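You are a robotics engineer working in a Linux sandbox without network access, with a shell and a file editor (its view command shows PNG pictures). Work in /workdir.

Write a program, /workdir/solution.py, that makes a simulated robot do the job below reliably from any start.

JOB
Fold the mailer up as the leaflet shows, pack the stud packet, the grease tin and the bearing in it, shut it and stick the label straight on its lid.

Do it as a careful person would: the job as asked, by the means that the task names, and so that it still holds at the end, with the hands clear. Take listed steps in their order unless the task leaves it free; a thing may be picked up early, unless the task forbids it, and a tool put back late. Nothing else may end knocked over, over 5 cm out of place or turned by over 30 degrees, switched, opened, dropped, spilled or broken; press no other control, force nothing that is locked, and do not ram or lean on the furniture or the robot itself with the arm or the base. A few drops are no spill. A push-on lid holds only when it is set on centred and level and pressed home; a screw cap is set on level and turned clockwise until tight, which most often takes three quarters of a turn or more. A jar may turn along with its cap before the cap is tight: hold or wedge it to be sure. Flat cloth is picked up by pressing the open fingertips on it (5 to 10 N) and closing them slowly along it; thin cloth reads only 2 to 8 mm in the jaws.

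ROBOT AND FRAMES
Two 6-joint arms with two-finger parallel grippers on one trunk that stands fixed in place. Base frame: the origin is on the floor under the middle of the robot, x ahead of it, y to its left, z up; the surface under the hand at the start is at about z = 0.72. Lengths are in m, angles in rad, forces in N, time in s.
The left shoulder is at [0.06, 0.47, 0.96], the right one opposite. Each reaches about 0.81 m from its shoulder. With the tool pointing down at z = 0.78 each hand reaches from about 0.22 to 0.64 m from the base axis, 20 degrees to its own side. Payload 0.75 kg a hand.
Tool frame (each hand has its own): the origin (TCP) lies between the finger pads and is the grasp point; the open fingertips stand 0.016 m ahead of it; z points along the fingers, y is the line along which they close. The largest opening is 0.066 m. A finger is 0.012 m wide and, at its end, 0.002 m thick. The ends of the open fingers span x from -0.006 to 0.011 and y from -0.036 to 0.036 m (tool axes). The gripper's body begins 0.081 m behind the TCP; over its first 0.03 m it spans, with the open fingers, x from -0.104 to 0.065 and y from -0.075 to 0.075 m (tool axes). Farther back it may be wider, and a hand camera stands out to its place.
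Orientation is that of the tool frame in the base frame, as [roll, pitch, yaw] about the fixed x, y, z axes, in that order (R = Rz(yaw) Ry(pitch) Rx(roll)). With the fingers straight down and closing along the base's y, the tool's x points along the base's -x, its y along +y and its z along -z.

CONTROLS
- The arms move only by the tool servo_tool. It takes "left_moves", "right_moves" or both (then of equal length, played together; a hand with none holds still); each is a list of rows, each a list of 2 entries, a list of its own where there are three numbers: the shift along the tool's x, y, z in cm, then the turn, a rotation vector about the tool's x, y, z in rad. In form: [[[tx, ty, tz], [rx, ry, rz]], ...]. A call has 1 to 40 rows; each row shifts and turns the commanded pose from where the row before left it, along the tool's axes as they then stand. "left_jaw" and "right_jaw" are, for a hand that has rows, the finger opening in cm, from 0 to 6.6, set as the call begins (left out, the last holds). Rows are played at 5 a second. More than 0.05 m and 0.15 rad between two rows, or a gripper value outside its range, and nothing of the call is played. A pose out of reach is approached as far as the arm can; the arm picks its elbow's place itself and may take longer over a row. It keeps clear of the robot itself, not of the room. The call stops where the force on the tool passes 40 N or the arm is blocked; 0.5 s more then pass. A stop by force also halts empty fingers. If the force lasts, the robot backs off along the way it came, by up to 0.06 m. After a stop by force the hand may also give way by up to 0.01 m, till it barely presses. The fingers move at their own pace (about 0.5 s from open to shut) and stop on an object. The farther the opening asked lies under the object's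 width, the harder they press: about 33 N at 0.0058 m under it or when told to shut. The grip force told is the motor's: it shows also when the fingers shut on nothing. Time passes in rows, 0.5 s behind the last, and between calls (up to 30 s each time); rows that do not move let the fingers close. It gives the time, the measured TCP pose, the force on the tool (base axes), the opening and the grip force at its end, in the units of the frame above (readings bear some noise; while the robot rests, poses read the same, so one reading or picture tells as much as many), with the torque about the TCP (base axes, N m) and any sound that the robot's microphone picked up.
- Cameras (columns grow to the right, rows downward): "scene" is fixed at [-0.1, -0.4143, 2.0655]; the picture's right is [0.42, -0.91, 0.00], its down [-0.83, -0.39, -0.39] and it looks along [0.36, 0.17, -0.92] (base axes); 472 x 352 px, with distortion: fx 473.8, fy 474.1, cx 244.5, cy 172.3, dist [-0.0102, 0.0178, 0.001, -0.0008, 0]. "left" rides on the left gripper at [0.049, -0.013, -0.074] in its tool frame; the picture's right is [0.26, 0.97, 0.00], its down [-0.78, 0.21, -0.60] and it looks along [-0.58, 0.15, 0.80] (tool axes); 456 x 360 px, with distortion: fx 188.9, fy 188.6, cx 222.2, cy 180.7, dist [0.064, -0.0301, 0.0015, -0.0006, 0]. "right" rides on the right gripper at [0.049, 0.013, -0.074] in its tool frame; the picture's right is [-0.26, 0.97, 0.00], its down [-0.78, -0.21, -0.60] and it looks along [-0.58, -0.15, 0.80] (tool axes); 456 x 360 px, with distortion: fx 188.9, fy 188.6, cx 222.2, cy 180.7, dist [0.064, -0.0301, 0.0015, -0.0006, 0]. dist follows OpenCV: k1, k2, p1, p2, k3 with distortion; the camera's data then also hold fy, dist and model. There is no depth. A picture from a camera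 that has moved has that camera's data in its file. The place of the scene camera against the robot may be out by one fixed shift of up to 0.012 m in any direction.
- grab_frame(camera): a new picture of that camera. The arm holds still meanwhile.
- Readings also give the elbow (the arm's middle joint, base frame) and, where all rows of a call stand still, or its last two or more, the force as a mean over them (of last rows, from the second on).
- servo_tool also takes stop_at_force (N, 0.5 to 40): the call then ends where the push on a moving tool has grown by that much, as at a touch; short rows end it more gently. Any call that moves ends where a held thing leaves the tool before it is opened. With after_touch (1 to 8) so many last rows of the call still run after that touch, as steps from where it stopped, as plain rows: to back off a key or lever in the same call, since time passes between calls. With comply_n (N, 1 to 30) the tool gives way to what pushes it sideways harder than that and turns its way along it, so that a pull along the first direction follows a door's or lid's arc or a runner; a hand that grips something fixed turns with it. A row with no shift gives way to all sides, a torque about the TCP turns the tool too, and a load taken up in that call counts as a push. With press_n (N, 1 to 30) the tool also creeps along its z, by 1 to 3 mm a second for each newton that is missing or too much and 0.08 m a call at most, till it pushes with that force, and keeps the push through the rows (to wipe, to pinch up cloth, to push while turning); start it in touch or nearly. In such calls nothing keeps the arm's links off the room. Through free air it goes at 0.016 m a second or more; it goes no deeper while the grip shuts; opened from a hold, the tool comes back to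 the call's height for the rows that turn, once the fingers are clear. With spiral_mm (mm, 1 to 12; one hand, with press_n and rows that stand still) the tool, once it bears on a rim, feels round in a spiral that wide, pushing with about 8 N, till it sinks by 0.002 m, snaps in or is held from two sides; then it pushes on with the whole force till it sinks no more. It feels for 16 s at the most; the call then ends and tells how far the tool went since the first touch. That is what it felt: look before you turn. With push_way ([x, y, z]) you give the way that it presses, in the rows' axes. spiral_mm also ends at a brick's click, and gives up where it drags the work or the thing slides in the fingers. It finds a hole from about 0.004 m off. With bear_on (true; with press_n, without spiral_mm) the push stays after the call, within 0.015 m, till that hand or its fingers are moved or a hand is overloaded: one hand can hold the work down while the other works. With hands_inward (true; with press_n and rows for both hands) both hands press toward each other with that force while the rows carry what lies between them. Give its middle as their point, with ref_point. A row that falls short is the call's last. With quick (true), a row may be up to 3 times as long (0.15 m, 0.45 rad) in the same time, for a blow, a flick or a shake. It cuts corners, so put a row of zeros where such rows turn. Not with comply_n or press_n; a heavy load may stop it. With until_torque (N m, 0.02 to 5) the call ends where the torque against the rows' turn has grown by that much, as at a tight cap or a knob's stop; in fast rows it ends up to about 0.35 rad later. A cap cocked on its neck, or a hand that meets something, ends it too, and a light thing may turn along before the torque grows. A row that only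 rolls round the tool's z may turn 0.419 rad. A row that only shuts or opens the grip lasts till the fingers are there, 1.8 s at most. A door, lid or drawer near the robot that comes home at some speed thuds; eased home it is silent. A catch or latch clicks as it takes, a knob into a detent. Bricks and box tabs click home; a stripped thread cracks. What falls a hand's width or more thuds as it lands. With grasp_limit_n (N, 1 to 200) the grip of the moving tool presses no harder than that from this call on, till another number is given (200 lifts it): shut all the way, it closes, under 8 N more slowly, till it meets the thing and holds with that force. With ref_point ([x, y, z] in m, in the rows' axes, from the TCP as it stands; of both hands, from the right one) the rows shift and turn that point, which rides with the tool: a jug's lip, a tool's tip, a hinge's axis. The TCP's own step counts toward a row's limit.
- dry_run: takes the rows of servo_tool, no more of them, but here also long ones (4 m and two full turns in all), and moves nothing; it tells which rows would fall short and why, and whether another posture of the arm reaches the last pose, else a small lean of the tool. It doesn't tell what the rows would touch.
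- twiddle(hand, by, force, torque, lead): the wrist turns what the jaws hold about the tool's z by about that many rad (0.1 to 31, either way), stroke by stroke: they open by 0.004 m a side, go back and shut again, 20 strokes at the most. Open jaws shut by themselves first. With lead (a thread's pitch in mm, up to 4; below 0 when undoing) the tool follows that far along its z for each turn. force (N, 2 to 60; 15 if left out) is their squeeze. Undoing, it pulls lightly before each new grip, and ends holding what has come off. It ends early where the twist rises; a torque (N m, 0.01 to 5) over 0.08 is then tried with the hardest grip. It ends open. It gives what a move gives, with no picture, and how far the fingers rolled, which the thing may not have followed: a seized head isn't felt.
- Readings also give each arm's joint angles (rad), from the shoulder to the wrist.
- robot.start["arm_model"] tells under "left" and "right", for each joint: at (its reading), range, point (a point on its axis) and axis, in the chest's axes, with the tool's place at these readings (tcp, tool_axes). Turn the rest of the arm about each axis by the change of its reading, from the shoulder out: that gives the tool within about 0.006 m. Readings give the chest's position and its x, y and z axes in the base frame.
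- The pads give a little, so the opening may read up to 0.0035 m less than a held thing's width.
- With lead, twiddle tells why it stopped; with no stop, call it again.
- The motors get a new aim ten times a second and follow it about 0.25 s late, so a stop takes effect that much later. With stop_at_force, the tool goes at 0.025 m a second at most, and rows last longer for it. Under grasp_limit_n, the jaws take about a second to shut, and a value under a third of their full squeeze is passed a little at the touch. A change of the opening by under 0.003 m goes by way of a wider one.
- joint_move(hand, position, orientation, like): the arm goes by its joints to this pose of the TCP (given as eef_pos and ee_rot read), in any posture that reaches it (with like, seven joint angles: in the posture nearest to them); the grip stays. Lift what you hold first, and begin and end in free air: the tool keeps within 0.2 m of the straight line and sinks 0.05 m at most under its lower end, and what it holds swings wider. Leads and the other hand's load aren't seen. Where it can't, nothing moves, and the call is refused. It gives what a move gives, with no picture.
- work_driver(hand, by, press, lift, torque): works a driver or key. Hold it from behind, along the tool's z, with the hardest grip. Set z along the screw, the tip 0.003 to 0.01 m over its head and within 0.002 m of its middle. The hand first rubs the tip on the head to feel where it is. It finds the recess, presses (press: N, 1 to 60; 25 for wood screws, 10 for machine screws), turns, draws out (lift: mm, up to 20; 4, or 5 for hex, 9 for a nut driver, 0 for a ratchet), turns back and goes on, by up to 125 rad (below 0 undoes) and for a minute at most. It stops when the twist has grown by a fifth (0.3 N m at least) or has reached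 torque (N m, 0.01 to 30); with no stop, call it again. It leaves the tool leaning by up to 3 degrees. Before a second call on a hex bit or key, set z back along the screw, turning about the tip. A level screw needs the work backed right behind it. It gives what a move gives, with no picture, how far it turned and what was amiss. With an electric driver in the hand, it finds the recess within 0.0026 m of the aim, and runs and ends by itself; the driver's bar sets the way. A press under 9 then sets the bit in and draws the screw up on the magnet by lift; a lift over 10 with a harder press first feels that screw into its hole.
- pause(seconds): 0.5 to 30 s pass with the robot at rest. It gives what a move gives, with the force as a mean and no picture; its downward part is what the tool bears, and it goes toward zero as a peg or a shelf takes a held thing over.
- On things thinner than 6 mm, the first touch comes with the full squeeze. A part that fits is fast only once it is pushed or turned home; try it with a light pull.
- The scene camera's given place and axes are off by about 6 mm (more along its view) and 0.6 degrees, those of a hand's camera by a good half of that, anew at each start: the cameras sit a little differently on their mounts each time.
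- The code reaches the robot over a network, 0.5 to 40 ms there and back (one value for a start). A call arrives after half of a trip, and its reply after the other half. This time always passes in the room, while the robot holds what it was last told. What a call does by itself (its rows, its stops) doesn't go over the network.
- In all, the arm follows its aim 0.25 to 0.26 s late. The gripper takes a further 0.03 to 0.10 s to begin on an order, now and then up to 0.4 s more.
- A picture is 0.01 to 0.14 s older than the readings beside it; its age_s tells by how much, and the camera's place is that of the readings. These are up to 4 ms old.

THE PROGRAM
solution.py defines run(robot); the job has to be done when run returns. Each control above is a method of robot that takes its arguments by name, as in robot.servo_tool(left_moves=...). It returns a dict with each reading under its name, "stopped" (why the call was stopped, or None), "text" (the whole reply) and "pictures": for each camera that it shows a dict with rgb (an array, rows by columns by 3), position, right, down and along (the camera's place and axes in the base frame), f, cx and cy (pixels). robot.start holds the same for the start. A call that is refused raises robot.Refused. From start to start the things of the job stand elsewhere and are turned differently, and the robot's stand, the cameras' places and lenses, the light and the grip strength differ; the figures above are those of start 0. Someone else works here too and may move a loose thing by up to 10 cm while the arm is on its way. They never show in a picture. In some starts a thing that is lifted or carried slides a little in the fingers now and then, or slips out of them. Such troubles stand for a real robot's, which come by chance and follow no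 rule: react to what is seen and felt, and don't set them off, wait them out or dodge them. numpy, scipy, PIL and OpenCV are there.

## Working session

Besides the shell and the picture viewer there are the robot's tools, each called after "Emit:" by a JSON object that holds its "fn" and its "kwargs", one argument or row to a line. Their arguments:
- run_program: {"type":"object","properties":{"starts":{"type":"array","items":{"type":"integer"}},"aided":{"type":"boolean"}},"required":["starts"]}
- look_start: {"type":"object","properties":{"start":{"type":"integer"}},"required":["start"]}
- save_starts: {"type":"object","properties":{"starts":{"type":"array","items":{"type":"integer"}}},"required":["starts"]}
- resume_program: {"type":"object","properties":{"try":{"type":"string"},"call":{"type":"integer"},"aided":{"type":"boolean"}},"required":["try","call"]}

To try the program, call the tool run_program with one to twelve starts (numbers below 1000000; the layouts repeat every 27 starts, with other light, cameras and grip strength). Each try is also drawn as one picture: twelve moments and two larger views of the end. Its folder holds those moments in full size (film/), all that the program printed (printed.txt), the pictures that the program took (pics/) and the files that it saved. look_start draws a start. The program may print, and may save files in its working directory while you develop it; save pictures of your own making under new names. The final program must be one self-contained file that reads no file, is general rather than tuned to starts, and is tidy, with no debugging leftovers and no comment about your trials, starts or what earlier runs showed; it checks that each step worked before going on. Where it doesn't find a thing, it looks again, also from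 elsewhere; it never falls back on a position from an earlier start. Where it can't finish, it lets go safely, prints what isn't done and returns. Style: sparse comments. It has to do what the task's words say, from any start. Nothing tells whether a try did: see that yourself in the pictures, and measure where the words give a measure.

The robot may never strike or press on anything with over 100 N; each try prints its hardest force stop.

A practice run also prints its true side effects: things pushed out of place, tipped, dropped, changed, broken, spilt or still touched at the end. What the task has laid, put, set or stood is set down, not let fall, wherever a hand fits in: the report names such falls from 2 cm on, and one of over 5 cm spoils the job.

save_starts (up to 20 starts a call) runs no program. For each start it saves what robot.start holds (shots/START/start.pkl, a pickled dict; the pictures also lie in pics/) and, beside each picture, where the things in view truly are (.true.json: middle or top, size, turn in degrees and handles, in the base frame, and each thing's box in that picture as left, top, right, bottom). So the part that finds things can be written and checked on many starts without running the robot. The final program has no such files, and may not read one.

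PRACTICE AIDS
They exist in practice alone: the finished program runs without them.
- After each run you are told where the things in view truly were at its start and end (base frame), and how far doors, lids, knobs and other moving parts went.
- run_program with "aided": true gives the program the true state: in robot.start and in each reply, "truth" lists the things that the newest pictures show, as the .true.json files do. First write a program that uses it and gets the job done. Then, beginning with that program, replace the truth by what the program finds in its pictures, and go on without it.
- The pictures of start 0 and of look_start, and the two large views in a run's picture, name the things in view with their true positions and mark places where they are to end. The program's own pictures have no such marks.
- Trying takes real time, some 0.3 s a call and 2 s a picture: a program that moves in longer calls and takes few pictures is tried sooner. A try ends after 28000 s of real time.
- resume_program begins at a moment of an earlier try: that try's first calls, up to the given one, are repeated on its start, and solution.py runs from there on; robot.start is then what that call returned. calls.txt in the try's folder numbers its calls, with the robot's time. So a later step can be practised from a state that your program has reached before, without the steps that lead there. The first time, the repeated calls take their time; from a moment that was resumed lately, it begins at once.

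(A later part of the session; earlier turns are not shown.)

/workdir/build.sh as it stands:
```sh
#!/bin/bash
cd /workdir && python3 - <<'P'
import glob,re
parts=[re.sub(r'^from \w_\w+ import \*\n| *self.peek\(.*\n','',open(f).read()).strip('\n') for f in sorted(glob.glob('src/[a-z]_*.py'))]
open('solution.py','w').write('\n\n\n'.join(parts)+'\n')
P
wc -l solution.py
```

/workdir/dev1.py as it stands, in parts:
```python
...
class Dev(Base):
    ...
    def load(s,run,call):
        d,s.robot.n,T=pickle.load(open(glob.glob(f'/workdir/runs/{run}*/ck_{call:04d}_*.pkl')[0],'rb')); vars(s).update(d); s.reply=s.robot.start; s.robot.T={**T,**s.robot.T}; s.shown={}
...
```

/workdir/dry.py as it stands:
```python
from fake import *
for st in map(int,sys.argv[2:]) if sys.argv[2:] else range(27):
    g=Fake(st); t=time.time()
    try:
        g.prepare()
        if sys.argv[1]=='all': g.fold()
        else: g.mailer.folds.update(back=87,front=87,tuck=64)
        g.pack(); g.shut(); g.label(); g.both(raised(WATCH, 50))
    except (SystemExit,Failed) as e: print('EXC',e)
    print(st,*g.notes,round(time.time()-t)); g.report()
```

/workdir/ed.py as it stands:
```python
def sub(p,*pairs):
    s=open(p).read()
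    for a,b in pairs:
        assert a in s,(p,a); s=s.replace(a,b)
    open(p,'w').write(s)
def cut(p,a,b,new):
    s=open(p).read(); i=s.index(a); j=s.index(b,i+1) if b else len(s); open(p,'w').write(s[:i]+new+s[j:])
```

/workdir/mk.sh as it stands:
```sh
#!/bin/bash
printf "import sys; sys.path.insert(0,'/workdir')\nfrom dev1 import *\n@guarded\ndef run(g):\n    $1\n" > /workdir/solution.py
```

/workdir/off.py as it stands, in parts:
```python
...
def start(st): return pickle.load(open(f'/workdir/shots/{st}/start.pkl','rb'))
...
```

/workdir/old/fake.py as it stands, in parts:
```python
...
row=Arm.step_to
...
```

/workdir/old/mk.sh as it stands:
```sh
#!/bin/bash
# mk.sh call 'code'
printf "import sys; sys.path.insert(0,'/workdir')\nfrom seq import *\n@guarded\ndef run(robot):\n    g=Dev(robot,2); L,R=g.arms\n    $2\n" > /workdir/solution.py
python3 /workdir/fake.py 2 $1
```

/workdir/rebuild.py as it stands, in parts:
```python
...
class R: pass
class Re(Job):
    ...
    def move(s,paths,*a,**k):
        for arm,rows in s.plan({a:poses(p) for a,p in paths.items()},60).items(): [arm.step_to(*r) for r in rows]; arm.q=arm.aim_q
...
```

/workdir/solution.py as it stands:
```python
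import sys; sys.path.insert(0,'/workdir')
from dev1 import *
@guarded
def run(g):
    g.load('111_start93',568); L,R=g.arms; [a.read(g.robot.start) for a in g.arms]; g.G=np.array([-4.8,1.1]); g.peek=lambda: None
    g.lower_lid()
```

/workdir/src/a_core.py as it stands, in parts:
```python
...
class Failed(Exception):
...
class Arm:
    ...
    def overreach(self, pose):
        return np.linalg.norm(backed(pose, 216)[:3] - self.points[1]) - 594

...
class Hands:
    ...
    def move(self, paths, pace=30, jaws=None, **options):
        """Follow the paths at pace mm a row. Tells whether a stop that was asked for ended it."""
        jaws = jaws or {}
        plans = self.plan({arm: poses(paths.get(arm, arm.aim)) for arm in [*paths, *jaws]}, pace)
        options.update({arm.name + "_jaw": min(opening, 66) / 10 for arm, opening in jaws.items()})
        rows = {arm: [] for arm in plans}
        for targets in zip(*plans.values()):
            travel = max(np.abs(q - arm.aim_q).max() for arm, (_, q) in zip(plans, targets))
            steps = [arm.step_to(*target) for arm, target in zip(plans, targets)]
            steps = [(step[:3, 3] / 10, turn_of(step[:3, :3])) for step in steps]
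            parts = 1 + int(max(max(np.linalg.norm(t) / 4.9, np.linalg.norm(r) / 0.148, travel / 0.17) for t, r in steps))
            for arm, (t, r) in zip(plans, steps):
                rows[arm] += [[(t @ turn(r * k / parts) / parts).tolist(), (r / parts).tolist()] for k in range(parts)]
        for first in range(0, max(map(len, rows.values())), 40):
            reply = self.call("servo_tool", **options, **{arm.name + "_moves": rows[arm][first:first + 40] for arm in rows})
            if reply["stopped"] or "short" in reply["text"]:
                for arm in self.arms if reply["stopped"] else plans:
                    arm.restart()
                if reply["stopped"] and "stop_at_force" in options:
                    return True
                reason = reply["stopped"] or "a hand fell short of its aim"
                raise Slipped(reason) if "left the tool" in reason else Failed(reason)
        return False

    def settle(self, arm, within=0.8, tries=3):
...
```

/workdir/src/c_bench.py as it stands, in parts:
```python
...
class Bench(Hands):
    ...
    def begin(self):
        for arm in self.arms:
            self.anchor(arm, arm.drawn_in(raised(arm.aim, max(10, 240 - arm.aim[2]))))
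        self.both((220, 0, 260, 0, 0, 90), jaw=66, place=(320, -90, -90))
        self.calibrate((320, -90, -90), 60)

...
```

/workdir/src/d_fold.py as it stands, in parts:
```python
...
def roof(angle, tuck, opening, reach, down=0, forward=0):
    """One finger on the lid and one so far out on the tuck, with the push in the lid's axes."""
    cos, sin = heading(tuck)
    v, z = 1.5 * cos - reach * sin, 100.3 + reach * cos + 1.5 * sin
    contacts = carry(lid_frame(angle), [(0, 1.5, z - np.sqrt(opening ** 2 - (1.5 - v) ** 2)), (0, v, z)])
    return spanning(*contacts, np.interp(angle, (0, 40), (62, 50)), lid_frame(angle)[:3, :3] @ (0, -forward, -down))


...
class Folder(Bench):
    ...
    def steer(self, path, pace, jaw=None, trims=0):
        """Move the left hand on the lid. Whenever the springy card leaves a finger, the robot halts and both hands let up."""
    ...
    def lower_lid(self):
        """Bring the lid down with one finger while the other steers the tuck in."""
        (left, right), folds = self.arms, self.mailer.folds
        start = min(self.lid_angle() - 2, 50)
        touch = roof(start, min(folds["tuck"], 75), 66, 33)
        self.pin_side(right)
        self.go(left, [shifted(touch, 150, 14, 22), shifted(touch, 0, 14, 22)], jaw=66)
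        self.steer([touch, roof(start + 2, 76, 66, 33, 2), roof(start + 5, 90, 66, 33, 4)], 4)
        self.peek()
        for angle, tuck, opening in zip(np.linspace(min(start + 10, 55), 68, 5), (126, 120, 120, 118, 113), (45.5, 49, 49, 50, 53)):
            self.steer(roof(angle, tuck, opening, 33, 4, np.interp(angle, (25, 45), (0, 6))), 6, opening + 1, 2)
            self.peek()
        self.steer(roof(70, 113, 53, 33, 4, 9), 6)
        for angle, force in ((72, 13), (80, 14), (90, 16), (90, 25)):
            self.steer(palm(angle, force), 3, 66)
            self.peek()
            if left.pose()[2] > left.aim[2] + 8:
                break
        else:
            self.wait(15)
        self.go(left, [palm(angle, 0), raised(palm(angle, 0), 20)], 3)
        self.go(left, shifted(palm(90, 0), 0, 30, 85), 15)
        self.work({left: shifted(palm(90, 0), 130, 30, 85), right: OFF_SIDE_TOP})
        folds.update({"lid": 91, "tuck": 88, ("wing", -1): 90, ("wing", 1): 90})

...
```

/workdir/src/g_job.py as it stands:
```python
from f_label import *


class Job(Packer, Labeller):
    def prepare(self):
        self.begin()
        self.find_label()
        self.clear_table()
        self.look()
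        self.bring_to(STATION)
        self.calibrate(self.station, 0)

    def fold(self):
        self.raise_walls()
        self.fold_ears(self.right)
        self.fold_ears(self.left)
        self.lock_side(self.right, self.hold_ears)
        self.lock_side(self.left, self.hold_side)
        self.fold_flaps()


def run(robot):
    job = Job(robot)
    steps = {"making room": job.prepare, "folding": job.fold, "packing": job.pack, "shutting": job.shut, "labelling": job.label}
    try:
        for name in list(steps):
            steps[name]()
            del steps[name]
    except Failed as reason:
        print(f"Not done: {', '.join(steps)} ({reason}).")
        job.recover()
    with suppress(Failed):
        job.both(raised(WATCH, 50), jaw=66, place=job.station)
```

```bash
cd /workdir && cat src/f_label.py; grep -h '  !#' runs/*/out.txt | sed 's/.*!#[0-9]* //; s/row [0-9]*/row N/; s/[0-9.]* N/X N/g' | cut -c1-130 | sort | uniq -c | sort -rn | head
```

```text
from e_pack import *

LABEL_VIEWS = [(270, -400, 260), (270, -500, 260), (350, -330, 230), (350, -560, 230), (230, -450, 220)]
LABEL_U, LABEL_V, LID_Z = 20, -1, 62
LABEL_JAW = 18
FEEDER = np.vstack([grid(range(-60, 61, 2), range(-14, 10, 2), z).reshape(-1, 3) for z in (0, -4, -8)])


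def label_pinch(v, lean, tilt):
    """A pinch from the right on the label's front or back corner, with the hand tilted toward its middle."""
    square = full((16, v, 1, -lean, 0, -90 * np.sign(v)))
    return swung(square, square[:3], pose_frame(square)[:3, 1], tilt)


def facing(place, v):
    """The label's place, taken the way round that puts its free end at v."""
    return place + (0, 0, 180 * (v > 0))


class Labeller(Bench):
    label_hold, pinches = None, ()

    def find_label(self):
        self.survey(["label"], LABEL_VIEWS, (STAND_X, 490), (-680, -200))

    def measure_label(self):
        """The height of the label on the feeder, with its place seen from close above."""
        for _ in range(4):
            before = self.things["label"]
            self.travel(self.right, placed(before, (0, -10, 150, 0, 0, 90)))
            shot, = self.shoot(self.right)
            if not self.notice_again(shot, "label"):
                self.find_label()
                continue
            self.things["label"], height, share = fit_label(shot, self.things["label"], frame(HEIGHTS["label"] * Z))
            if share > 0.6 and np.abs(self.things["label"] - before).max() < 20:
                return HEIGHTS["label"] + height
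        raise Failed("the label wasn't seen clearly")

    def label_grasp(self, height):
        """The figures of a pinch that fits between the feeder and the robot's body, and is unlike those that have missed."""
        label, options = self.things["label"], []
        points = np.r_[carry(flat(*label), FEEDER), STAND[np.abs(STAND[:, 1] - label[1]) < 200] - height * Z]
        for v, lean, tilt in product((-28, -30, -32, 28, 30, 32), range(30, 51, 5), range(0, 30, 5)):
            room = min(6, *(clearance(placed(facing(label, v), shifted(label_pinch(v, lean, tilt), u)), points, LABEL_JAW) for u in (0, 10)))
            if room > 0:
                cost = tilt / 15 + abs(v) / 10 + 4 * (v > 0) + 3 * self.pinches.count((v > 0, tilt))
                options.append((cost - room - min(room, 2) - lean / 4.5, v, lean, tilt))
        way = [(10, 0, height + z) for z in range(46, -5, -10)] + [(0, 0, height), (0, 0, height + 15)]
        for margin, (_, v, lean, tilt) in product((10, 5, 0), sorted(options)[:40]):
            with suppress(Failed):
                if self.admits(self.right, [placed(facing(label, v) - (margin, 0, 0), shifted(label_pinch(v, lean, tilt), *by)) for by in way]):
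                    self.pinches += ((v > 0, tilt),)
                    return v, lean, tilt
        raise Failed("the label can't be reached")

    def peel(self):
        """Take the label off the feeder. Tells the figures of the pinch with which it then slopes by 20 degrees."""
        right, height = self.right, self.measure_label()
        v, lean, tilt = self.label_grasp(height)
        place, pinch = facing(self.things["label"], v), raised(label_pinch(v, lean, tilt), height)
        self.go(right, [shifted(pinch, 10, -v / 6, 70), shifted(pinch, 10, 0, 16)], 12, LABEL_JAW, place=place)
        self.settle(right, 1.5)
        self.go(right, shifted(pinch, 10), 4, place=place)
        self.settle(right, 1)
        self.go(right, pinch, 3, place=place)
        self.settle(right, 3, 2)
        self.grip(right, 0)
        self.go(right, raised(pinch, 15), 2, place=place)
        self.go(right, [shifted(pinch, 0, -v / 4, 40), shifted(label_pinch(v, 50, tilt), 0, -v / 3, height + 80)], 3.5, place=place)
        return v, 70, tilt

    def label_on(self, plane):
        """The place of the peeled label on a plane in the mailer's axes, by the left camera."""
        shot, = self.shoot(self.left)
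        plane = flat(*self.mailer.place) @ plane
        score, place = spot(shot, "peeled label", (-30, 30), (-30, 30), plane)
        return fit_label(shot, place, plane)[0] if score > 0.5 else None

    def lay_label(self):
        left, right = self.arms
        self.label_hold = self.label_hold or self.peel()
        laying = shifted(label_pinch(*self.label_hold), LABEL_U - 1, LABEL_V, LID_Z - 1)
        self.go(right, shifted(laying, 170, 0, 110), 15, 0)
        self.work({right: [raised(laying, 60), raised(laying, 24)], left: (60, 0, 130, -6, 0, 180)}, 12)
        self.settle(right, 1)
        error = self.label_on(frame((LABEL_U, LABEL_V, LID_Z + 15), turn(-V * np.radians(24))))
        if error is None:
            self.label_hold = None
            raise Failed("the label isn't in the fingers")
        laying = swung(shifted(laying, 2 - error[0], -error[1]), (LABEL_U, LABEL_V, 0), Z, -error[2])
        self.go(right, raised(laying, 20), 4)
        pin = full((8 - LABEL_U, LABEL_V, LID_Z, -25, 0, 180))
        self.go(right, raised(laying, 8), 2)
        self.go(left, raised(pin, 30), jaw=48)
        self.go(left, [pin, pushing(pin, 0, 0, -9)], 4)
        self.go(right, raised(laying, 11), jaw=8)
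        self.go(right, shifted(laying, 25, 0, 11), 2)
        self.go(right, [shifted(laying, 50, 0, 40), shifted(laying, 150, 0, 90)])
        self.go(left, raised(pin, 15), 5)

    def press_label(self):
        for u in (-17, 0, 17):
            dab = full((-LABEL_U - u, LABEL_V, LID_Z, -12, 0, 180))
            for opening in (0, 32, 62):
                self.go(self.left, raised(dab, 14), jaw=opening)
                self.go(self.left, [dab] + [pushing(dab, 0, 0, -8)] * 5 + [dab, raised(dab, 14)], 5)

    def label_error(self):
        self.travel(self.left, placed(self.mailer.place, mirrored((10, 0, 140, -12, 0, 180))))
        return self.label_on(frame((LABEL_U, LABEL_V, LID_Z)))

    def label(self):
        self.achieve("the label isn't on the lid", self.lay_label, lambda: self.label_error() is not None, 5)
        self.press_label()
        error = self.label_error()
        if error is None or np.any(np.abs(error) > (10, 10, 5)):
            raise Failed("the label isn't straight on the lid")
     19 stopped in rowX N (left hand): the force on the tool passed its limit at X N (the readings are from after the stop); the commanded
     17 stopped in rowX N (left hand): the held thing left the tool; the commanded pose is now the measured one
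      9 stopped in rowX N (right hand): the force on the tool passed its limit at X N (the readings are from after the stop); the commande
      2 stopped in rowX N (right hand): the held thing left the tool; the commanded pose is now the measured one
      2 m can: rowX N (row 10: the arm would meet the robot's body; short by 0.017 m and 0.0 rad)
      1 w 1 (rowX N: the arm can't take that pose from this posture; short by 0.0 m and 0.07 rad)
      1 stopped in rowX N (left hand): the arm was blocked; the commanded pose is now the measured one
      1 stopped in rowX N (left hand): the arm was blocked (hand on the robot's body); the commanded pose is now the measured one
      1 stopped in rowX N (left hand): the arm was blocked (hand on something outside); the commanded pose is now the measured one
      1 stopped in rowX N (left hand): the arm was blocked (arm near the robot's body); the commanded pose is now the measured one
```

```bash
cd /workdir && python3 - <<'E'
from ed import sub
sub('src/a_core.py',("""                if reply["stopped"] and "stop_at_force" in options:
                    return True
""",""),("""else Failed(reason)
        return False
""","""else Failed(reason)
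"""),("Follow the paths at pace mm a row. Tells whether a stop that was asked for ended it.","Follow the paths at pace mm a row."))
E
./mk.sh "g.load('111_start93',568); L,R=g.arms; [a.read(g.robot.start) for a in g.arms]; g.G=np.array([-4.8,1.1]); g.peek=lambda: None\n    import d_fold; r0=d_fold.roof; d_fold.roof=lambda a,*k: shifted(r0(a,*k),0,0,0,0,0,0,0,-2*(a>30))\n    g.lower_lid()"
```

```text
(no output)
```

Emit:
{"fn": "resume_program", "kwargs": {
  "try": "111_start93",
  "call": 568,
  "aided": true
}}

```text
start 93: the program ran to its end; ended at 1102 s after 27 calls; force stops 0; side effects: none; picture: runs/115_start93/film.png
truly, at the start (base frame, m): mailer middle [0.308, -0.155, 0.721], turned -78.0 degrees; stud packet middle [0.469, 0.206, 0.728], turned -116.0 degrees; mailer inside top [0.312, -0.154, 0.723], turned -78.0 degrees; grease tin middle [0.351, 0.119, 0.728], turned -58.0 degrees; bearing middle [0.431, 0.095, 0.728], turned 130.0 degrees; label middle [0.362, -0.467, 0.795], turned -79.0 degrees; mailer right back ear middle [0.409, -0.244, 0.721], turned to 0.0 degrees (shut 90.0, open 0.0); mailer right outer wall middle [0.333, -0.272, 0.721], turned to -0.0 degrees (shut 90.0, open 0.0); mailer right wall top middle [0.34, -0.305, 0.721], turned to -0.0 degrees (shut 90.0, open 0.0); mailer right lid wing middle [0.488, -0.219, 0.721], turned to 0.0 degrees (shut 90.0, open 0.0); mailer back wall middle [0.389, -0.138, 0.721], turned to -0.0 degrees (shut 90.0, open 0.0); mailer right inner wall middle [0.346, -0.337, 0.721], turned to -0.0 degrees (shut 90.0, open 0.0); mailer lid middle [0.467, -0.122, 0.721], turned to -0.0 degrees (shut 90.0, open 0.0); mailer right front ear middle [0.251, -0.277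, 0.721], turned to -0.0 degrees (shut 90.0, open 0.0); mailer left inner wall middle [0.27, 0.027, 0.721], turned to -0.0 degrees (shut 90.0, open 0.0); label feeder middle [0.406, -0.458, 0.757], turned -79.0 degrees
truly, at the end (base frame, m): mailer middle [0.385, 0.052, 0.721], turned -87.0 degrees; stud packet middle [0.384, 0.083, 0.731], turned 1.0 degrees; mailer inside top [0.389, 0.052, 0.723], turned -87.0 degrees; bearing middle [0.363, 0.031, 0.731], turned 103.0 degrees; mailer left wall top middle [0.382, 0.137, 0.783], turned to 88.3 degrees (shut 90.0, open 0.0); mailer right wall top middle [0.389, -0.033, 0.783], turned to 86.5 degrees (shut 90.0, open 0.0); mailer right outer wall middle [0.389, -0.036, 0.752], turned to 89.5 degrees (shut 90.0, open 0.0); mailer right inner wall middle [0.389, -0.029, 0.753], turned to 92.8 degrees (shut 90.0, open 0.0); mailer right lid wing middle [0.389, -0.024, 0.759], turned to 92.2 degrees (shut 90.0, open 0.0); mailer left lid wing middle [0.383, 0.127, 0.759], turned to 94.6 degrees (shut 90.0, open 0.0); mailer right front ear middle [0.357, -0.034, 0.753], turned to 89.5 degrees (shut 90.0, open 0.0); mailer left outer wall middle [0.382, 0.141, 0.752], turned to 89.5 degrees (shut 90.0, open 0.0); mailer left inner wall middle [0.382, 0.133, 0.753], turned to 91.0 degrees (shut 90.0, open 0.0); mailer lid middle [0.386, 0.052, 0.782], turned to 89.8 degrees (shut 90.0, open 0.0); mailer back wall middle [0.436, 0.054, 0.752], turned to 91.3 degrees (shut 90.0, open 0.0); mailer tuck flap middle [0.336, 0.05, 0.754], turned to 89.4 degrees (shut 90.0, open 0.0)
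truly, parts that move: mailer right back ear turns from 90 (shut) to 0 (open) degrees: 0 at the start, 0 to 0 on the way, 0 at the end; mailer right outer wall turns from 90 (shut) to 0 (open) degrees: -0 at the start, -0 to 90.5 on the way, 89.5 at the end; mailer right wall top turns from 90 (shut) to 0 (open) degrees: -0 at the start, -0 to 86.5 on the way, 86.5 at the end; mailer right lid wing turns from 90 (shut) to 0 (open) degrees: 0 at the start, 0 to 92.3 on the way, 92.2 at the end; mailer back wall turns from 90 (shut) to 0 (open) degrees: -0 at the start, -0 to 91.3 on the way, 91.3 at the end; mailer right inner wall turns from 90 (shut) to 0 (open) degrees: -0 at the start, -0 to 92.9 on the way, 92.8 at the end; mailer lid turns from 90 (shut) to 0 (open) degrees: -0 at the start, -0 to 91.4 on the way, 89.8 at the end; mailer right front ear turns from 90 (shut) to 0 (open) degrees: -0 at the start, -0 to 91.1 on the way, 89.5 at the end
```

```bash
cd /workdir; cat $(ls -d runs/1[1-9]* | tail -1)/log.txt | cut -c1-200
```

```text
#569 R(84 0 72) e(0 -2 -1) F(4 -4 2) M(0 0 0) bw=91 fw=86 llw=95 lwt=88 l=19 rfe=89 riw=93 rlw=92 row=90 rwt=86 tf=62 st(388 82 11 0) gr(416 29 11 -100) be(366 30 11 101) 
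#570 R(84 0 72) e(-1 0 -2) F(3 -4 2) M(0 0 0) 
#571 R(84 0 72) e(-1 0 -1) F(0 -1 -2) M(0 0 0) 
#572 R(84 0 72) e(-1 0 -1) F(-3 3 -3) M(0 0 0) 
#573 R(84 0 68) e(0 1 -1) F(3 0 21) M(0 0 0) 
#574 L(8 29 165) e(1 -1 -1) F(-2 -5 2) M(0 0 0) 
#575 L(8 11 127) e(-1 -2 -5) F(3 3 0) M(0 0 0) l=27 tf=92 
#576 L(8 12 116) e(1 -6 -2) F(1 2 3) o48 M(0 -1 0) l=34 tf=122 
#577 L(8 12 116) e(1 -5 -3) F(-4 -8 7) o48 M(0 0 0) tf=124 
#578 L(8 12 116) e(1 -2 -1) F(0 -4 2) o48 M(0 0 0) 
#579 L(8 2 109) e(0 1 -5) F(6 6 2) o49 M(0 0 0) l=37 tf=125 
#580 L(8 2 109) e(-1 0 -3) F(3 3 0) o50 M(0 -1 0) tf=123 
#581 L(8 -5 100) e(-3 -1 -3) F(3 4 1) o48 M(0 -2 1) l=47 tf=126 
#582 L(8 -5 100) e(-2 1 -5) F(-1 1 5) o49 M(0 -3 1) tf=128 
#583 L(8 -5 100) e(-1 0 -3) F(0 3 1) o48 M(0 -3 1) 
#584 L(8 -12 89) e(-1 1 -2) F(4 6 0) o49 M(-1 -4 1) l=55 tf=126 st(384 83 11 1) 
#585 L(8 -16 78) e(-2 1 -4) F(2 2 5) o53 M(-1 -4 1) l=67 tf=122 
#586 L(8 -16 78) e(0 0 -2) F(-1 0 2) o55 M(-1 -4 1) tf=119 
#587 L(8 -17 75) e(-1 -4 -7) F(2 2 6) o55 M(-1 -4 1) l=76 tf=112 
#588 L(8 -22 87) e(-6 -3 -15) F(-2 -3 5) M(-1 -4 1) fw=83 l=90 tf=89 
#589 L(8 -23 81) e(-4 -3 -10) F(1 1 10) M(-1 -4 1) 
#590 L(8 -24 73) e(-1 -2 -3) F(-1 -2 18) M(-1 -4 1) 
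#591 L(8 -24 73) e(-1 -2 -3) F(-1 -1 24) M(-1 -4 1) 
#592 M(-1 -4 1) rfe=91 
#593 L(8 -24 93) e(-1 -2 -4) F(2 2 -2) M(-1 -4 1) 
#594 L(8 6 158) e(0 1 -3) F(0 0 -2) M(-1 -4 2) 
#595 L(-122 6 158) e(-3 1 -1) F(2 3 -3) R(173 0 118) e(-1 0 1) F(-2 4 -3) M(-1 -4 2) lfe=89 liw=91 low=90 
```

Emit:
{"fn": "save_starts", "kwargs": {
  "starts": [1000,1001,1002,1003,1004,1005,1006,1007,1008,1009,1010,1011,1012,1013,1014,1015,1016,1017,1018,1019]
}}

```text
shots/1000: start.pkl, pics/000_scene.true.json, pics/000_right.true.json, pics/000_left.true.json
shots/1001: start.pkl, pics/000_scene.true.json, pics/000_right.true.json, pics/000_left.true.json
shots/1002: start.pkl, pics/000_scene.true.json, pics/000_right.true.json, pics/000_left.true.json
shots/1003: start.pkl, pics/000_scene.true.json, pics/000_right.true.json, pics/000_left.true.json
shots/1004: start.pkl, pics/000_scene.true.json, pics/000_right.true.json, pics/000_left.true.json
shots/1005: start.pkl, pics/000_scene.true.json, pics/000_right.true.json, pics/000_left.true.json
shots/1006: start.pkl, pics/000_scene.true.json, pics/000_right.true.json, pics/000_left.true.json
shots/1007: start.pkl, pics/000_scene.true.json, pics/000_right.true.json, pics/000_left.true.json
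shots/1008: start.pkl, pics/000_scene.true.json, pics/000_right.true.json, pics/000_left.true.json
shots/1009: start.pkl, pics/000_scene.true.json, pics/000_right.true.json, pics/000_left.true.json
shots/1010: start.pkl, pics/000_scene.true.json, pics/000_right.true.json, pics/000_left.true.json
shots/1011: start.pkl, pics/000_scene.true.json, pics/000_right.true.json, pics/000_left.true.json
shots/1012: start.pkl, pics/000_scene.true.json, pics/000_right.true.json, pics/000_left.true.json
shots/1013: start.pkl, pics/000_scene.true.json, pics/000_right.true.json, pics/000_left.true.json
shots/1014: start.pkl, pics/000_scene.true.json, pics/000_right.true.json, pics/000_left.true.json
shots/1015: start.pkl, pics/000_scene.true.json, pics/000_right.true.json, pics/000_left.true.json
shots/1016: start.pkl, pics/000_scene.true.json, pics/000_right.true.json, pics/000_left.true.json
shots/1017: start.pkl, pics/000_scene.true.json, pics/000_right.true.json, pics/000_left.true.json
shots/1018: start.pkl, pics/000_scene.true.json, pics/000_right.true.json, pics/000_left.true.json
shots/1019: start.pkl, pics/000_scene.true.json, pics/000_right.true.json, pics/000_left.true.json
```

```bash
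cd /workdir && python3 - <<'E'
from ed import sub
sub('src/d_fold.py',("self.steer(roof(70, 113, 53, 33, 4, 9), 6)","self.steer(roof(69, 113, 53, 33, 4, 8), 6)"))
E
cat > t_begin.py <<'E'
from rebuild import *
class B(Re):
    def __init__(s,st):
        r=R(); r.start=st; Job.__init__(s,r)
    def anchor(s,arm,p): s.move({arm:p})
    def calibrate(s,*a): pass
rows=[]
for f in glob.glob('shots/*/start.pkl'):
    g=B(pickle.load(open(f,'rb'))); row=np.r_[g.left.aim[:3],g.right.aim[:3],[a.overreach(a.aim) for a in g.arms],np.linalg.norm((g.left.aim-g.right.aim)[:2])]; rows.append(row)
    try: g.begin()
    except Failed as e: print(f,e)
    if row[6:8].max()>-8: print(f,row)
print(len(rows),np.min(rows,0),np.max(rows,0))
E
python3 t_begin.py
```

```text
shots/17/start.pkl [ 349.    23.9  283.9  342.3 -364.   232.7    2.1 -224.7  387.9]
shots/9/start.pkl [ 285.9   13.6  309.5  428.8 -367.4  224.1   -5.3 -158.7  406.9]
shots/68/start.pkl [ 349.4    0.9  258.3  381.1 -283.5  216.9   10.4 -172.4  286.2]
shots/24/start.pkl [ 349.8   11.   265.   415.  -316.1  227.3    4.7 -153.1  333.6]
51 [ 269.7    0.9  221.   311.1 -390.6  212.  -134.4 -224.7  234.4] [ 471.6  670.   321.9  489.3 -103.1  319.4   10.4  -64.6  862.9]
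```

```bash
cd /workdir && ./build.sh && cp solution.py old/solution_117.py && timeout 300 python3 dry.py no 68 | tail -12; python3 -m pyflakes solution.py 2>/dev/null
```

```text
1783 solution.py
Traceback (most recent call last):
  File "/workdir/dry.py", line 5, in <module>
    g.prepare()
    ~~~~~~~~~^^
  File "/workdir/src/g_job.py", line 7, in prepare
    self.find_label()
    ~~~~~~~~~~~~~~~^^
  File "/workdir/src/f_label.py", line 24, in find_label
    self.survey(["label"], LABEL_VIEWS, (STAND_X, 490), (-680, -200))
    ~~~~~~~~~~~^^^^^^^^^^^^^^^^^^^^^^^^^^^^^^^^^^^^^^^^^^^^^^^^^^^^^^
  File "/workdir/src/c_bench.py", line 143, in survey
    names = [name for name in names if not self.notice(shot, name, xs, np.clip((y - 250, y + 250), *ys))]
                                           ~~~~~~~~~~~^^^^^^^^^^^^^^^^^^^^^^^^^^^^^^^^^^^^^^^^^^^^^^^^^^
  File "/workdir/fake.py", line 46, in notice
    if name not in s.things: s.things[name]=lay.xy(s.T[name])
                                                   ~~~^^^^^^
KeyError: 'label'
```

Emit:
{"fn": "run_program", "kwargs": {
  "starts": [68,54,76,98,100,101,102,104,106,107,110,120]
}}

```text
start 68: the program ran to its end; ended at 1493 s after 797 calls; force stops 0; side effects: none; picture: runs/117_start68/film.png
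truly, at the start (base frame, m): mailer middle [0.318, -0.216, 0.721], turned -79.0 degrees; stud packet middle [0.334, 0.094, 0.728], turned 142.0 degrees; mailer inside top [0.322, -0.216, 0.723], turned -79.0 degrees; grease tin middle [0.509, 0.23, 0.728], turned -134.0 degrees; bearing middle [0.427, 0.039, 0.728], turned 144.0 degrees; mailer right back ear middle [0.418, -0.306, 0.721], turned to 0.0 degrees (shut 90.0, open 0.0); mailer right outer wall middle [0.341, -0.333, 0.721], turned to -0.0 degrees (shut 90.0, open 0.0); mailer back wall middle [0.399, -0.201, 0.721], turned to -0.0 degrees (shut 90.0, open 0.0); mailer right wall top middle [0.348, -0.366, 0.721], turned to -0.0 degrees (shut 90.0, open 0.0); mailer right lid wing middle [0.497, -0.282, 0.721], turned to 0.0 degrees (shut 90.0, open 0.0); mailer right inner wall middle [0.354, -0.399, 0.721], turned to -0.0 degrees (shut 90.0, open 0.0); mailer lid middle [0.477, -0.185, 0.721], turned to -0.0 degrees (shut 90.0, open 0.0); mailer right front ear middle [0.26, -0.338, 0.721], turned to -0.0 degrees (shut 90.0, open 0.0); mailer front wall middle [0.238, -0.232, 0.721], turned to 0.0 degrees (shut 90.0, open 0.0); mailer left inner wall middle [0.282, -0.034, 0.721], turned to -0.0 degrees (shut 90.0, open 0.0); mailer left wall top middle [0.288, -0.067, 0.721], turned to -0.0 degrees (shut 90.0, open 0.0)
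truly, at the end (base frame, m): mailer middle [0.428, 0.053, 0.721], turned -91.0 degrees; stud packet middle [0.427, 0.082, 0.731], turned -3.0 degrees; bearing middle [0.403, 0.03, 0.731], turned 122.0 degrees; label middle [0.236, -0.539, 0.795], turned -98.0 degrees; mailer right wall top middle [0.427, -0.033, 0.783], turned to 87.6 degrees (shut 90.0, open 0.0); mailer right lid wing middle [0.431, -0.022, 0.79], turned to 95.2 degrees (shut 90.0, open 0.0); mailer left wall top middle [0.43, 0.138, 0.783], turned to 84.9 degrees (shut 90.0, open 0.0); mailer left lid wing middle [0.435, 0.128, 0.79], turned to 93.2 degrees (shut 90.0, open 0.0); mailer tuck flap middle [0.381, 0.054, 0.85], turned to -3.0 degrees (shut 90.0, open 0.0); mailer right front ear middle [0.394, -0.032, 0.753], turned to 89.4 degrees (shut 90.0, open 0.0); mailer right outer wall middle [0.426, -0.036, 0.752], turned to 89.4 degrees (shut 90.0, open 0.0); mailer left front ear middle [0.398, 0.138, 0.753], turned to 89.4 degrees (shut 90.0, open 0.0); mailer right inner wall middle [0.427, -0.029, 0.753], turned to 91.7 degrees (shut 90.0, open 0.0); mailer left outer wall middle [0.43, 0.141, 0.752], turned to 89.5 degrees (shut 90.0, open 0.0); mailer left inner wall middle [0.43, 0.134, 0.753], turned to 94.4 degrees (shut 90.0, open 0.0); mailer lid middle [0.445, 0.052, 0.809], turned to 64.8 degrees (shut 90.0, open 0.0)
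truly, parts that move: mailer right back ear turns from 90 (shut) to 0 (open) degrees: 0 at the start, -4.7 to 155.3 on the way, 89.4 at the end; mailer right outer wall turns from 90 (shut) to 0 (open) degrees: -0 at the start, -3.3 to 90.4 on the way, 89.4 at the end; mailer back wall turns from 90 (shut) to 0 (open) degrees: -0 at the start, -0 to 91.3 on the way, 83.1 at the end; mailer right wall top turns from 90 (shut) to 0 (open) degrees: -0 at the start, -0.8 to 98.4 on the way, 87.6 at the end; mailer right lid wing turns from 90 (shut) to 0 (open) degrees: 0 at the start, -4 to 172 on the way, 95.2 at the end; mailer right inner wall turns from 90 (shut) to 0 (open) degrees: -0 at the start, -0 to 106.1 on the way, 91.7 at the end; mailer lid turns from 90 (shut) to 0 (open) degrees: -0 at the start, -3.1 to 102.6 on the way, 64.8 at the end; mailer right front ear turns from 90 (shut) to 0 (open) degrees: -0 at the start, -10.8 to 172 on the way, 89.4 at the end
Not done: shutting, labelling (the lid doesn't stay shut).

start 54: the program ran to its end; ended at 1231 s after 677 calls; force stops 0; side effects: none; picture: runs/117_start54/film.png
truly, at the start (base frame, m): mailer middle [0.301, -0.114, 0.721], turned -81.0 degrees; stud packet middle [0.33, 0.173, 0.728], turned -118.0 degrees; mailer inside top [0.305, -0.114, 0.723], turned -81.0 degrees; grease tin middle [0.597, 0.024, 0.728], turned -102.0 degrees; bearing middle [0.418, 0.061, 0.728], turned 3.0 degrees; label middle [0.34, -0.428, 0.795], turned -114.0 degrees; mailer left back ear middle [0.363, 0.005, 0.721], turned to 0.0 degrees (shut 90.0, open 0.0); mailer left wall top middle [0.276, 0.036, 0.721], turned to -0.0 degrees (shut 90.0, open 0.0); mailer left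 inner wall middle [0.27, 0.069, 0.721], turned to -0.0 degrees (shut 90.0, open 0.0); mailer left outer wall middle [0.281, 0.003, 0.721], turned to -0.0 degrees (shut 90.0, open 0.0); mailer left lid wing middle [0.445, 0.01, 0.721], turned to 0.0 degrees (shut 90.0, open 0.0); mailer back wall middle [0.382, -0.101, 0.721], turned to -0.0 degrees (shut 90.0, open 0.0); mailer left front ear middle [0.204, -0.022, 0.721], turned to -0.0 degrees (shut 90.0, open 0.0); mailer lid middle [0.461, -0.088, 0.721], turned to -0.0 degrees (shut 90.0, open 0.0); mailer front wall middle [0.22, -0.128, 0.721], turned to 0.0 degrees (shut 90.0, open 0.0); mailer right back ear middle [0.398, -0.207, 0.721], turned to 0.0 degrees (shut 90.0, open 0.0)
truly, at the end (base frame, m): mailer middle [0.346, 0.054, 0.721], turned -87.0 degrees; label middle [0.348, 0.034, 0.782], turned -87.0 degrees; mailer right wall top middle [0.351, -0.031, 0.783], turned to 86.8 degrees (shut 90.0, open 0.0); mailer left wall top middle [0.342, 0.139, 0.783], turned to 88.3 degrees (shut 90.0, open 0.0); mailer right outer wall middle [0.351, -0.034, 0.752], turned to 89.6 degrees (shut 90.0, open 0.0); mailer right lid wing middle [0.352, -0.021, 0.758], turned to 93.6 degrees (shut 90.0, open 0.0); mailer right inner wall middle [0.351, -0.027, 0.753], turned to 92.5 degrees (shut 90.0, open 0.0); mailer left outer wall middle [0.342, 0.143, 0.752], turned to 89.5 degrees (shut 90.0, open 0.0); mailer left lid wing middle [0.344, 0.13, 0.758], turned to 93.1 degrees (shut 90.0, open 0.0); mailer left inner wall middle [0.342, 0.136, 0.753], turned to 91.0 degrees (shut 90.0, open 0.0); mailer lid middle [0.347, 0.054, 0.78], turned to 91.4 degrees (shut 90.0, open 0.0); mailer back wall middle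 [0.397, 0.057, 0.752], turned to 91.2 degrees (shut 90.0, open 0.0); mailer tuck flap middle [0.298, 0.052, 0.751], turned to 88.2 degrees (shut 90.0, open 0.0); mailer front wall middle [0.294, 0.051, 0.752], turned to 89.1 degrees (shut 90.0, open 0.0); spacer bush middle [0.358, 0.5, 0.731], turned -90.0 degrees; punch plate middle [0.258, 0.51, 0.746], turned -90.0 degrees
truly, parts that move: mailer left back ear turns from 90 (shut) to 0 (open) degrees: 0 at the start, -5 to 165.6 on the way, 89.5 at the end; mailer left wall top turns from 90 (shut) to 0 (open) degrees: -0 at the start, -0.7 to 91.4 on the way, 88.3 at the end; mailer left inner wall turns from 90 (shut) to 0 (open) degrees: -0 at the start, -0 to 110.5 on the way, 91 at the end; mailer left outer wall turns from 90 (shut) to 0 (open) degrees: -0 at the start, -0.1 to 90.7 on the way, 89.5 at the end; mailer left lid wing turns from 90 (shut) to 0 (open) degrees: 0 at the start, -15.9 to 172 on the way, 93.1 at the end; mailer back wall turns from 90 (shut) to 0 (open) degrees: -0 at the start, -0 to 91.3 on the way, 91.2 at the end; mailer left front ear turns from 90 (shut) to 0 (open) degrees: -0 at the start, -18.3 to 172 on the way, 89.4 at the end; mailer lid turns from 90 (shut) to 0 (open) degrees: -0 at the start, -2.7 to 91.5 on the way, 91.4 at the end

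start 76: the program ran to its end; ended at 1198 s after 642 calls; force stops 0; side effects: none; picture: runs/117_start76/film.png
truly, at the start (base frame, m): mailer middle [0.319, -0.09, 0.721], turned -89.0 degrees; stud packet middle [0.438, 0.133, 0.728], turned 145.0 degrees; mailer inside top [0.323, -0.09, 0.723], turned -89.0 degrees; grease tin middle [0.585, 0.159, 0.728], turned -128.0 degrees; bearing middle [0.259, 0.166, 0.728], turned 17.0 degrees; label middle [0.275, -0.468, 0.795], turned -79.0 degrees; mailer left inner wall middle [0.315, 0.096, 0.721], turned to -0.0 degrees (shut 90.0, open 0.0); mailer left wall top middle [0.316, 0.063, 0.721], turned to -0.0 degrees (shut 90.0, open 0.0); mailer left outer wall middle [0.317, 0.029, 0.721], turned to -0.0 degrees (shut 90.0, open 0.0); mailer left back ear middle [0.397, 0.019, 0.721], turned to 0.0 degrees (shut 90.0, open 0.0); mailer right wall top middle [0.322, -0.243, 0.721], turned to -0.0 degrees (shut 90.0, open 0.0); mailer right outer wall middle [0.322, -0.209, 0.721], turned to -0.0 degrees (shut 90.0, open 0.0); mailer right inner wall middle [0.323, -0.276, 0.721], turned to -0.0 degrees (shut 90.0, open 0.0); mailer right back ear middle [0.402, -0.196, 0.721], turned to 0.0 degrees (shut 90.0, open 0.0); mailer left front ear middle [0.236, 0.016, 0.721], turned to -0.0 degrees (shut 90.0, open 0.0); mailer right front ear middle [0.241, -0.199, 0.721], turned to -0.0 degrees (shut 90.0, open 0.0)
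truly, at the end (base frame, m): label middle [0.348, 0.029, 0.782], turned -89.0 degrees; mailer right wall top middle [0.349, -0.035, 0.783], turned to 86.7 degrees (shut 90.0, open 0.0); mailer left wall top middle [0.343, 0.136, 0.783], turned to 88.7 degrees (shut 90.0, open 0.0); mailer right outer wall middle [0.349, -0.038, 0.752], turned to 89.6 degrees (shut 90.0, open 0.0); mailer right lid wing middle [0.35, -0.025, 0.758], turned to 94.0 degrees (shut 90.0, open 0.0); mailer right inner wall middle [0.348, -0.031, 0.753], turned to 92.6 degrees (shut 90.0, open 0.0); mailer left outer wall middle [0.342, 0.139, 0.752], turned to 89.5 degrees (shut 90.0, open 0.0); mailer left lid wing middle [0.345, 0.126, 0.758], turned to 94.8 degrees (shut 90.0, open 0.0); mailer left inner wall middle [0.343, 0.132, 0.753], turned to 90.6 degrees (shut 90.0, open 0.0); mailer lid middle [0.346, 0.05, 0.78], turned to 91.8 degrees (shut 90.0, open 0.0); mailer back wall middle [0.397, 0.052, 0.752], turned to 90.9 degrees (shut 90.0, open 0.0); mailer front wall middle [0.294, 0.049, 0.752], turned to 89.1 degrees (shut 90.0, open 0.0); spacer bush middle [0.358, 0.5, 0.731], turned -90.0 degrees; punch plate middle [0.258, 0.51, 0.746], turned -90.0 degrees; label feeder middle [0.319, -0.459, 0.757], turned -79.0 degrees; spacer bush middle [0.358, 0.57, 0.731], turned -90.0 degrees
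truly, parts that move: mailer left inner wall turns from 90 (shut) to 0 (open) degrees: -0 at the start, -0 to 111.6 on the way, 90.6 at the end; mailer left wall top turns from 90 (shut) to 0 (open) degrees: -0 at the start, -1 to 91.6 on the way, 88.7 at the end; mailer left outer wall turns from 90 (shut) to 0 (open) degrees: -0 at the start, -0.1 to 90.7 on the way, 89.5 at the end; mailer left back ear turns from 90 (shut) to 0 (open) degrees: 0 at the start, -4.5 to 161.5 on the way, 89.5 at the end; mailer right wall top turns from 90 (shut) to 0 (open) degrees: -0 at the start, -0.3 to 98 on the way, 86.7 at the end; mailer right outer wall turns from 90 (shut) to 0 (open) degrees: -0 at the start, -4.4 to 90.4 on the way, 89.6 at the end; mailer right inner wall turns from 90 (shut) to 0 (open) degrees: -0 at the start, -0 to 106.3 on the way, 92.6 at the end; mailer right back ear turns from 90 (shut) to 0 (open) degrees: 0 at the start, -4.5 to 157.3 on the way, 89.5 at the end

start 98: the program ran to its end; ended at 1248 s after 676 calls; force stops 0; side effects: none; picture: runs/117_start98/film.png
truly, at the start (base frame, m): mailer middle [0.369, -0.2, 0.721], turned -89.0 degrees; stud packet middle [0.451, 0.027, 0.728], turned 17.0 degrees; mailer inside top [0.373, -0.2, 0.723], turned -89.0 degrees; grease tin middle [0.234, 0.06, 0.728], turned -100.0 degrees; bearing middle [0.361, 0.221, 0.728], turned -126.0 degrees; label middle [0.313, -0.519, 0.795], turned -108.0 degrees; mailer left inner wall middle [0.366, -0.014, 0.721], turned to -0.0 degrees (shut 90.0, open 0.0); mailer left wall top middle [0.367, -0.047, 0.721], turned to -0.0 degrees (shut 90.0, open 0.0); mailer right outer wall middle [0.372, -0.319, 0.721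], turned to -0.0 degrees (shut 90.0, open 0.0); mailer right wall top middle [0.372, -0.353, 0.721], turned to -0.0 degrees (shut 90.0, open 0.0); mailer right front ear middle [0.291, -0.309, 0.721], turned to -0.0 degrees (shut 90.0, open 0.0); mailer right inner wall middle [0.373, -0.386, 0.721], turned to -0.0 degrees (shut 90.0, open 0.0); mailer left outer wall middle [0.367, -0.081, 0.721], turned to -0.0 degrees (shut 90.0, open 0.0); mailer left front ear middle [0.287, -0.094, 0.721], turned to -0.0 degrees (shut 90.0, open 0.0); mailer right back ear middle [0.452, -0.306, 0.721], turned to 0.0 degrees (shut 90.0, open 0.0); mailer left back ear middle [0.448, -0.091, 0.721], turned to 0.0 degrees (shut 90.0, open 0.0)
truly, at the end (base frame, m): mailer middle [0.349, 0.054, 0.721], turned -84.0 degrees; label middle [0.351, 0.033, 0.782], turned -84.0 degrees; mailer right wall top middle [0.357, -0.03, 0.783], turned to 87.7 degrees (shut 90.0, open 0.0); mailer left wall top middle [0.34, 0.139, 0.783], turned to 88.7 degrees (shut 90.0, open 0.0); mailer right outer wall middle [0.357, -0.034, 0.752], turned to 89.5 degrees (shut 90.0, open 0.0); mailer right lid wing middle [0.357, -0.021, 0.758], turned to 93.5 degrees (shut 90.0, open 0.0); mailer right inner wall middle [0.357, -0.027, 0.753], turned to 91.6 degrees (shut 90.0, open 0.0); mailer left outer wall middle [0.34, 0.142, 0.752], turned to 89.5 degrees (shut 90.0, open 0.0); mailer left lid wing middle [0.343, 0.129, 0.758], turned to 94.4 degrees (shut 90.0, open 0.0); mailer left inner wall middle [0.341, 0.135, 0.753], turned to 90.7 degrees (shut 90.0, open 0.0); mailer lid middle [0.349, 0.054, 0.78], turned to 91.4 degrees (shut 90.0, open 0.0); mailer back wall middle [0.399,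 0.059, 0.752], turned to 91.3 degrees (shut 90.0, open 0.0); mailer tuck flap middle [0.3, 0.049, 0.751], turned to 88.2 degrees (shut 90.0, open 0.0); mailer front wall middle [0.297, 0.049, 0.752], turned to 88.7 degrees (shut 90.0, open 0.0); staking punch middle [0.393, 0.478, 0.757], turned -90.0 degrees; spacer bush middle [0.308, 0.45, 0.731], turned -90.0 degrees
truly, parts that move: mailer left inner wall turns from 90 (shut) to 0 (open) degrees: -0 at the start, -0 to 117.4 on the way, 90.7 at the end; mailer left wall top turns from 90 (shut) to 0 (open) degrees: -0 at the start, -0.4 to 92.8 on the way, 88.7 at the end; mailer right outer wall turns from 90 (shut) to 0 (open) degrees: -0 at the start, -2.8 to 90.5 on the way, 89.5 at the end; mailer right wall top turns from 90 (shut) to 0 (open) degrees: -0 at the start, -0.6 to 97.7 on the way, 87.7 at the end; mailer right front ear turns from 90 (shut) to 0 (open) degrees: -0 at the start, -11.9 to 172 on the way, 89.4 at the end; mailer right inner wall turns from 90 (shut) to 0 (open) degrees: -0 at the start, -0 to 108.8 on the way, 91.6 at the end; mailer left outer wall turns from 90 (shut) to 0 (open) degrees: -0 at the start, -0.1 to 90.6 on the way, 89.5 at the end; mailer left front ear turns from 90 (shut) to 0 (open) degrees: -0 at the start, -11.9 to 172 on the way, 89.4 at the end

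start 100: the program ran to its end; ended at 1283 s after 699 calls; force stops 0; side effects: none; picture: runs/117_start100/film.png
truly, at the start (base frame, m): mailer middle [0.261, -0.099, 0.721], turned -85.0 degrees; stud packet middle [0.309, 0.208, 0.728], turned 60.0 degrees; mailer inside top [0.265, -0.099, 0.723], turned -85.0 degrees; grease tin middle [0.416, 0.288, 0.728], turned 113.0 degrees; bearing middle [0.429, 0.097, 0.728], turned 108.0 degrees; label middle [0.381, -0.372, 0.795], turned -126.0 degrees; mailer left inner wall middle [0.247, 0.086, 0.721], turned to -0.0 degrees (shut 90.0, open 0.0); mailer left lid wing middle [0.415, 0.012, 0.721], turned to 0.0 degrees (shut 90.0, open 0.0); mailer left back ear middle [0.333, 0.014, 0.721], turned to 0.0 degrees (shut 90.0, open 0.0); mailer left wall top middle [0.249, 0.053, 0.721], turned to -0.0 degrees (shut 90.0, open 0.0); mailer left outer wall middle [0.252, 0.019, 0.721], turned to -0.0 degrees (shut 90.0, open 0.0); mailer back wall middle [0.343, -0.093, 0.721], turned to -0.0 degrees (shut 90.0, open 0.0); mailer right back ear middle [0.35, -0.2, 0.721], turned to 0.0 degrees (shut 90.0, open 0.0); mailer right outer wall middle [0.27, -0.218, 0.721], turned to -0.0 degrees (shut 90.0, open 0.0); mailer lid middle [0.423, -0.086, 0.721], turned to -0.0 degrees (shut 90.0, open 0.0); staking punch middle [0.443, 0.436, 0.757], turned -90.0 degrees
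truly, at the end (base frame, m): label middle [0.351, 0.02, 0.782], turned -91.0 degrees; mailer right wall top middle [0.349, -0.043, 0.783], turned to 87.1 degrees (shut 90.0, open 0.0); mailer left wall top middle [0.35, 0.127, 0.783], turned to 89.0 degrees (shut 90.0, open 0.0); mailer right outer wall middle [0.349, -0.047, 0.752], turned to 89.5 degrees (shut 90.0, open 0.0); mailer right lid wing middle [0.35, -0.033, 0.758], turned to 94.6 degrees (shut 90.0, open 0.0); mailer right inner wall middle [0.349, -0.04, 0.753], turned to 92.2 degrees (shut 90.0, open 0.0); mailer left lid wing middle [0.351, 0.117, 0.758], turned to 93.5 degrees (shut 90.0, open 0.0); mailer left inner wall middle [0.35, 0.123, 0.753], turned to 90.3 degrees (shut 90.0, open 0.0); mailer lid middle [0.35, 0.042, 0.78], turned to 91.4 degrees (shut 90.0, open 0.0); mailer back wall middle [0.4, 0.041, 0.752], turned to 91.3 degrees (shut 90.0, open 0.0); mailer tuck flap middle [0.3, 0.042, 0.751], turned to 88.2 degrees (shut 90.0, open 0.0); mailer front wall middle [0.297, 0.042, 0.752], turned to 89.1 degrees (shut 90.0, open 0.0); label feeder middle [0.418, -0.398, 0.757], turned -127.0 degrees; spacer bush middle [0.358, 0.5, 0.731], turned -90.0 degrees; punch plate middle [0.258, 0.51, 0.746], turned -90.0 degrees; spacer bush middle [0.358, 0.57, 0.731], turned -90.0 degrees
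truly, parts that move: mailer left inner wall turns from 90 (shut) to 0 (open) degrees: -0 at the start, -0 to 110.8 on the way, 90.3 at the end; mailer left lid wing turns from 90 (shut) to 0 (open) degrees: 0 at the start, -16.2 to 172 on the way, 93.5 at the end; mailer left back ear turns from 90 (shut) to 0 (open) degrees: 0 at the start, -5.4 to 165 on the way, 89.5 at the end; mailer left wall top turns from 90 (shut) to 0 (open) degrees: -0 at the start, -0.6 to 93.9 on the way, 89 at the end; mailer left outer wall turns from 90 (shut) to 0 (open) degrees: -0 at the start, -0.1 to 90.7 on the way, 89.5 at the end; mailer back wall turns from 90 (shut) to 0 (open) degrees: -0 at the start, -0 to 91.3 on the way, 91.3 at the end; mailer right back ear turns from 90 (shut) to 0 (open) degrees: 0 at the start, -5.4 to 157.9 on the way, 89.5 at the end; mailer right outer wall turns from 90 (shut) to 0 (open) degrees: -0 at the start, -3.8 to 90.5 on the way, 89.5 at the end

start 101: the program ran to its end; ended at 1261 s after 706 calls; force stops 0; side effects: none; picture: runs/117_start101/film.png
truly, at the start (base frame, m): mailer middle [0.312, -0.093, 0.721], turned -106.0 degrees; stud packet middle [0.539, 0.233, 0.728], turned 145.0 degrees; mailer inside top [0.315, -0.094, 0.723], turned -106.0 degrees; grease tin middle [0.222, 0.139, 0.728], turned 31.0 degrees; bearing middle [0.398, 0.243, 0.728], turned -99.0 degrees; label middle [0.38, -0.383, 0.795], turned -105.0 degrees; mailer right back ear middle [0.36, -0.219, 0.721], turned to 0.0 degrees (shut 90.0, open 0.0); mailer back wall middle [0.391, -0.116, 0.721], turned to -0.0 degrees (shut 90.0, open 0.0); mailer right lid wing middle [0.441, -0.233, 0.721], turned to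 0.0 degrees (shut 90.0, open 0.0); mailer lid middle [0.468, -0.138, 0.721], turned to -0.0 degrees (shut 90.0, open 0.0); mailer right outer wall middle [0.279, -0.208, 0.721], turned to -0.0 degrees (shut 90.0, open 0.0); mailer left inner wall middle [0.363, 0.085, 0.721], turned to -0.0 degrees (shut 90.0, open 0.0); mailer right wall top middle [0.27, -0.24, 0.721], turned to -0.0 degrees (shut 90.0, open 0.0); mailer left wall top middle [0.354, 0.054, 0.721], turned to -0.0 degrees (shut 90.0, open 0.0); mailer right inner wall middle [0.261, -0.272, 0.721], turned to -0.0 degrees (shut 90.0, open 0.0); mailer tuck flap middle [0.542, -0.159, 0.721], turned to -0.0 degrees (shut 90.0, open 0.0)
truly, at the end (base frame, m): label middle [0.35, 0.036, 0.782], turned -90.0 degrees; mailer right wall top middle [0.349, -0.026, 0.783], turned to 87.9 degrees (shut 90.0, open 0.0); mailer left wall top middle [0.348, 0.144, 0.783], turned to 87.3 degrees (shut 90.0, open 0.0); mailer right outer wall middle [0.349, -0.03, 0.752], turned to 89.6 degrees (shut 90.0, open 0.0); mailer left outer wall middle [0.348, 0.147, 0.752], turned to 89.5 degrees (shut 90.0, open 0.0); mailer right lid wing middle [0.35, -0.016, 0.758], turned to 94.4 degrees (shut 90.0, open 0.0); mailer right inner wall middle [0.349, -0.022, 0.753], turned to 91.4 degrees (shut 90.0, open 0.0); mailer left inner wall middle [0.348, 0.14, 0.753], turned to 92.0 degrees (shut 90.0, open 0.0); mailer lid middle [0.348, 0.059, 0.78], turned to 91.4 degrees (shut 90.0, open 0.0); staking punch middle [0.443, 0.436, 0.757], turned -90.0 degrees; mailer back wall middle [0.399, 0.059, 0.752], turned to 91.3 degrees (shut 90.0, open 0.0); mailer tuck flap middle [0.299, 0.059, 0.751], turned to 88.2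 degrees (shut 90.0, open 0.0); mailer front wall middle [0.296, 0.059, 0.752], turned to 89.1 degrees (shut 90.0, open 0.0); staking punch middle [0.443, 0.482, 0.757], turned -90.0 degrees; label feeder middle [0.424, -0.395, 0.757], turned -106.0 degrees; spacer bush middle [0.358, 0.5, 0.731], turned -90.0 degrees
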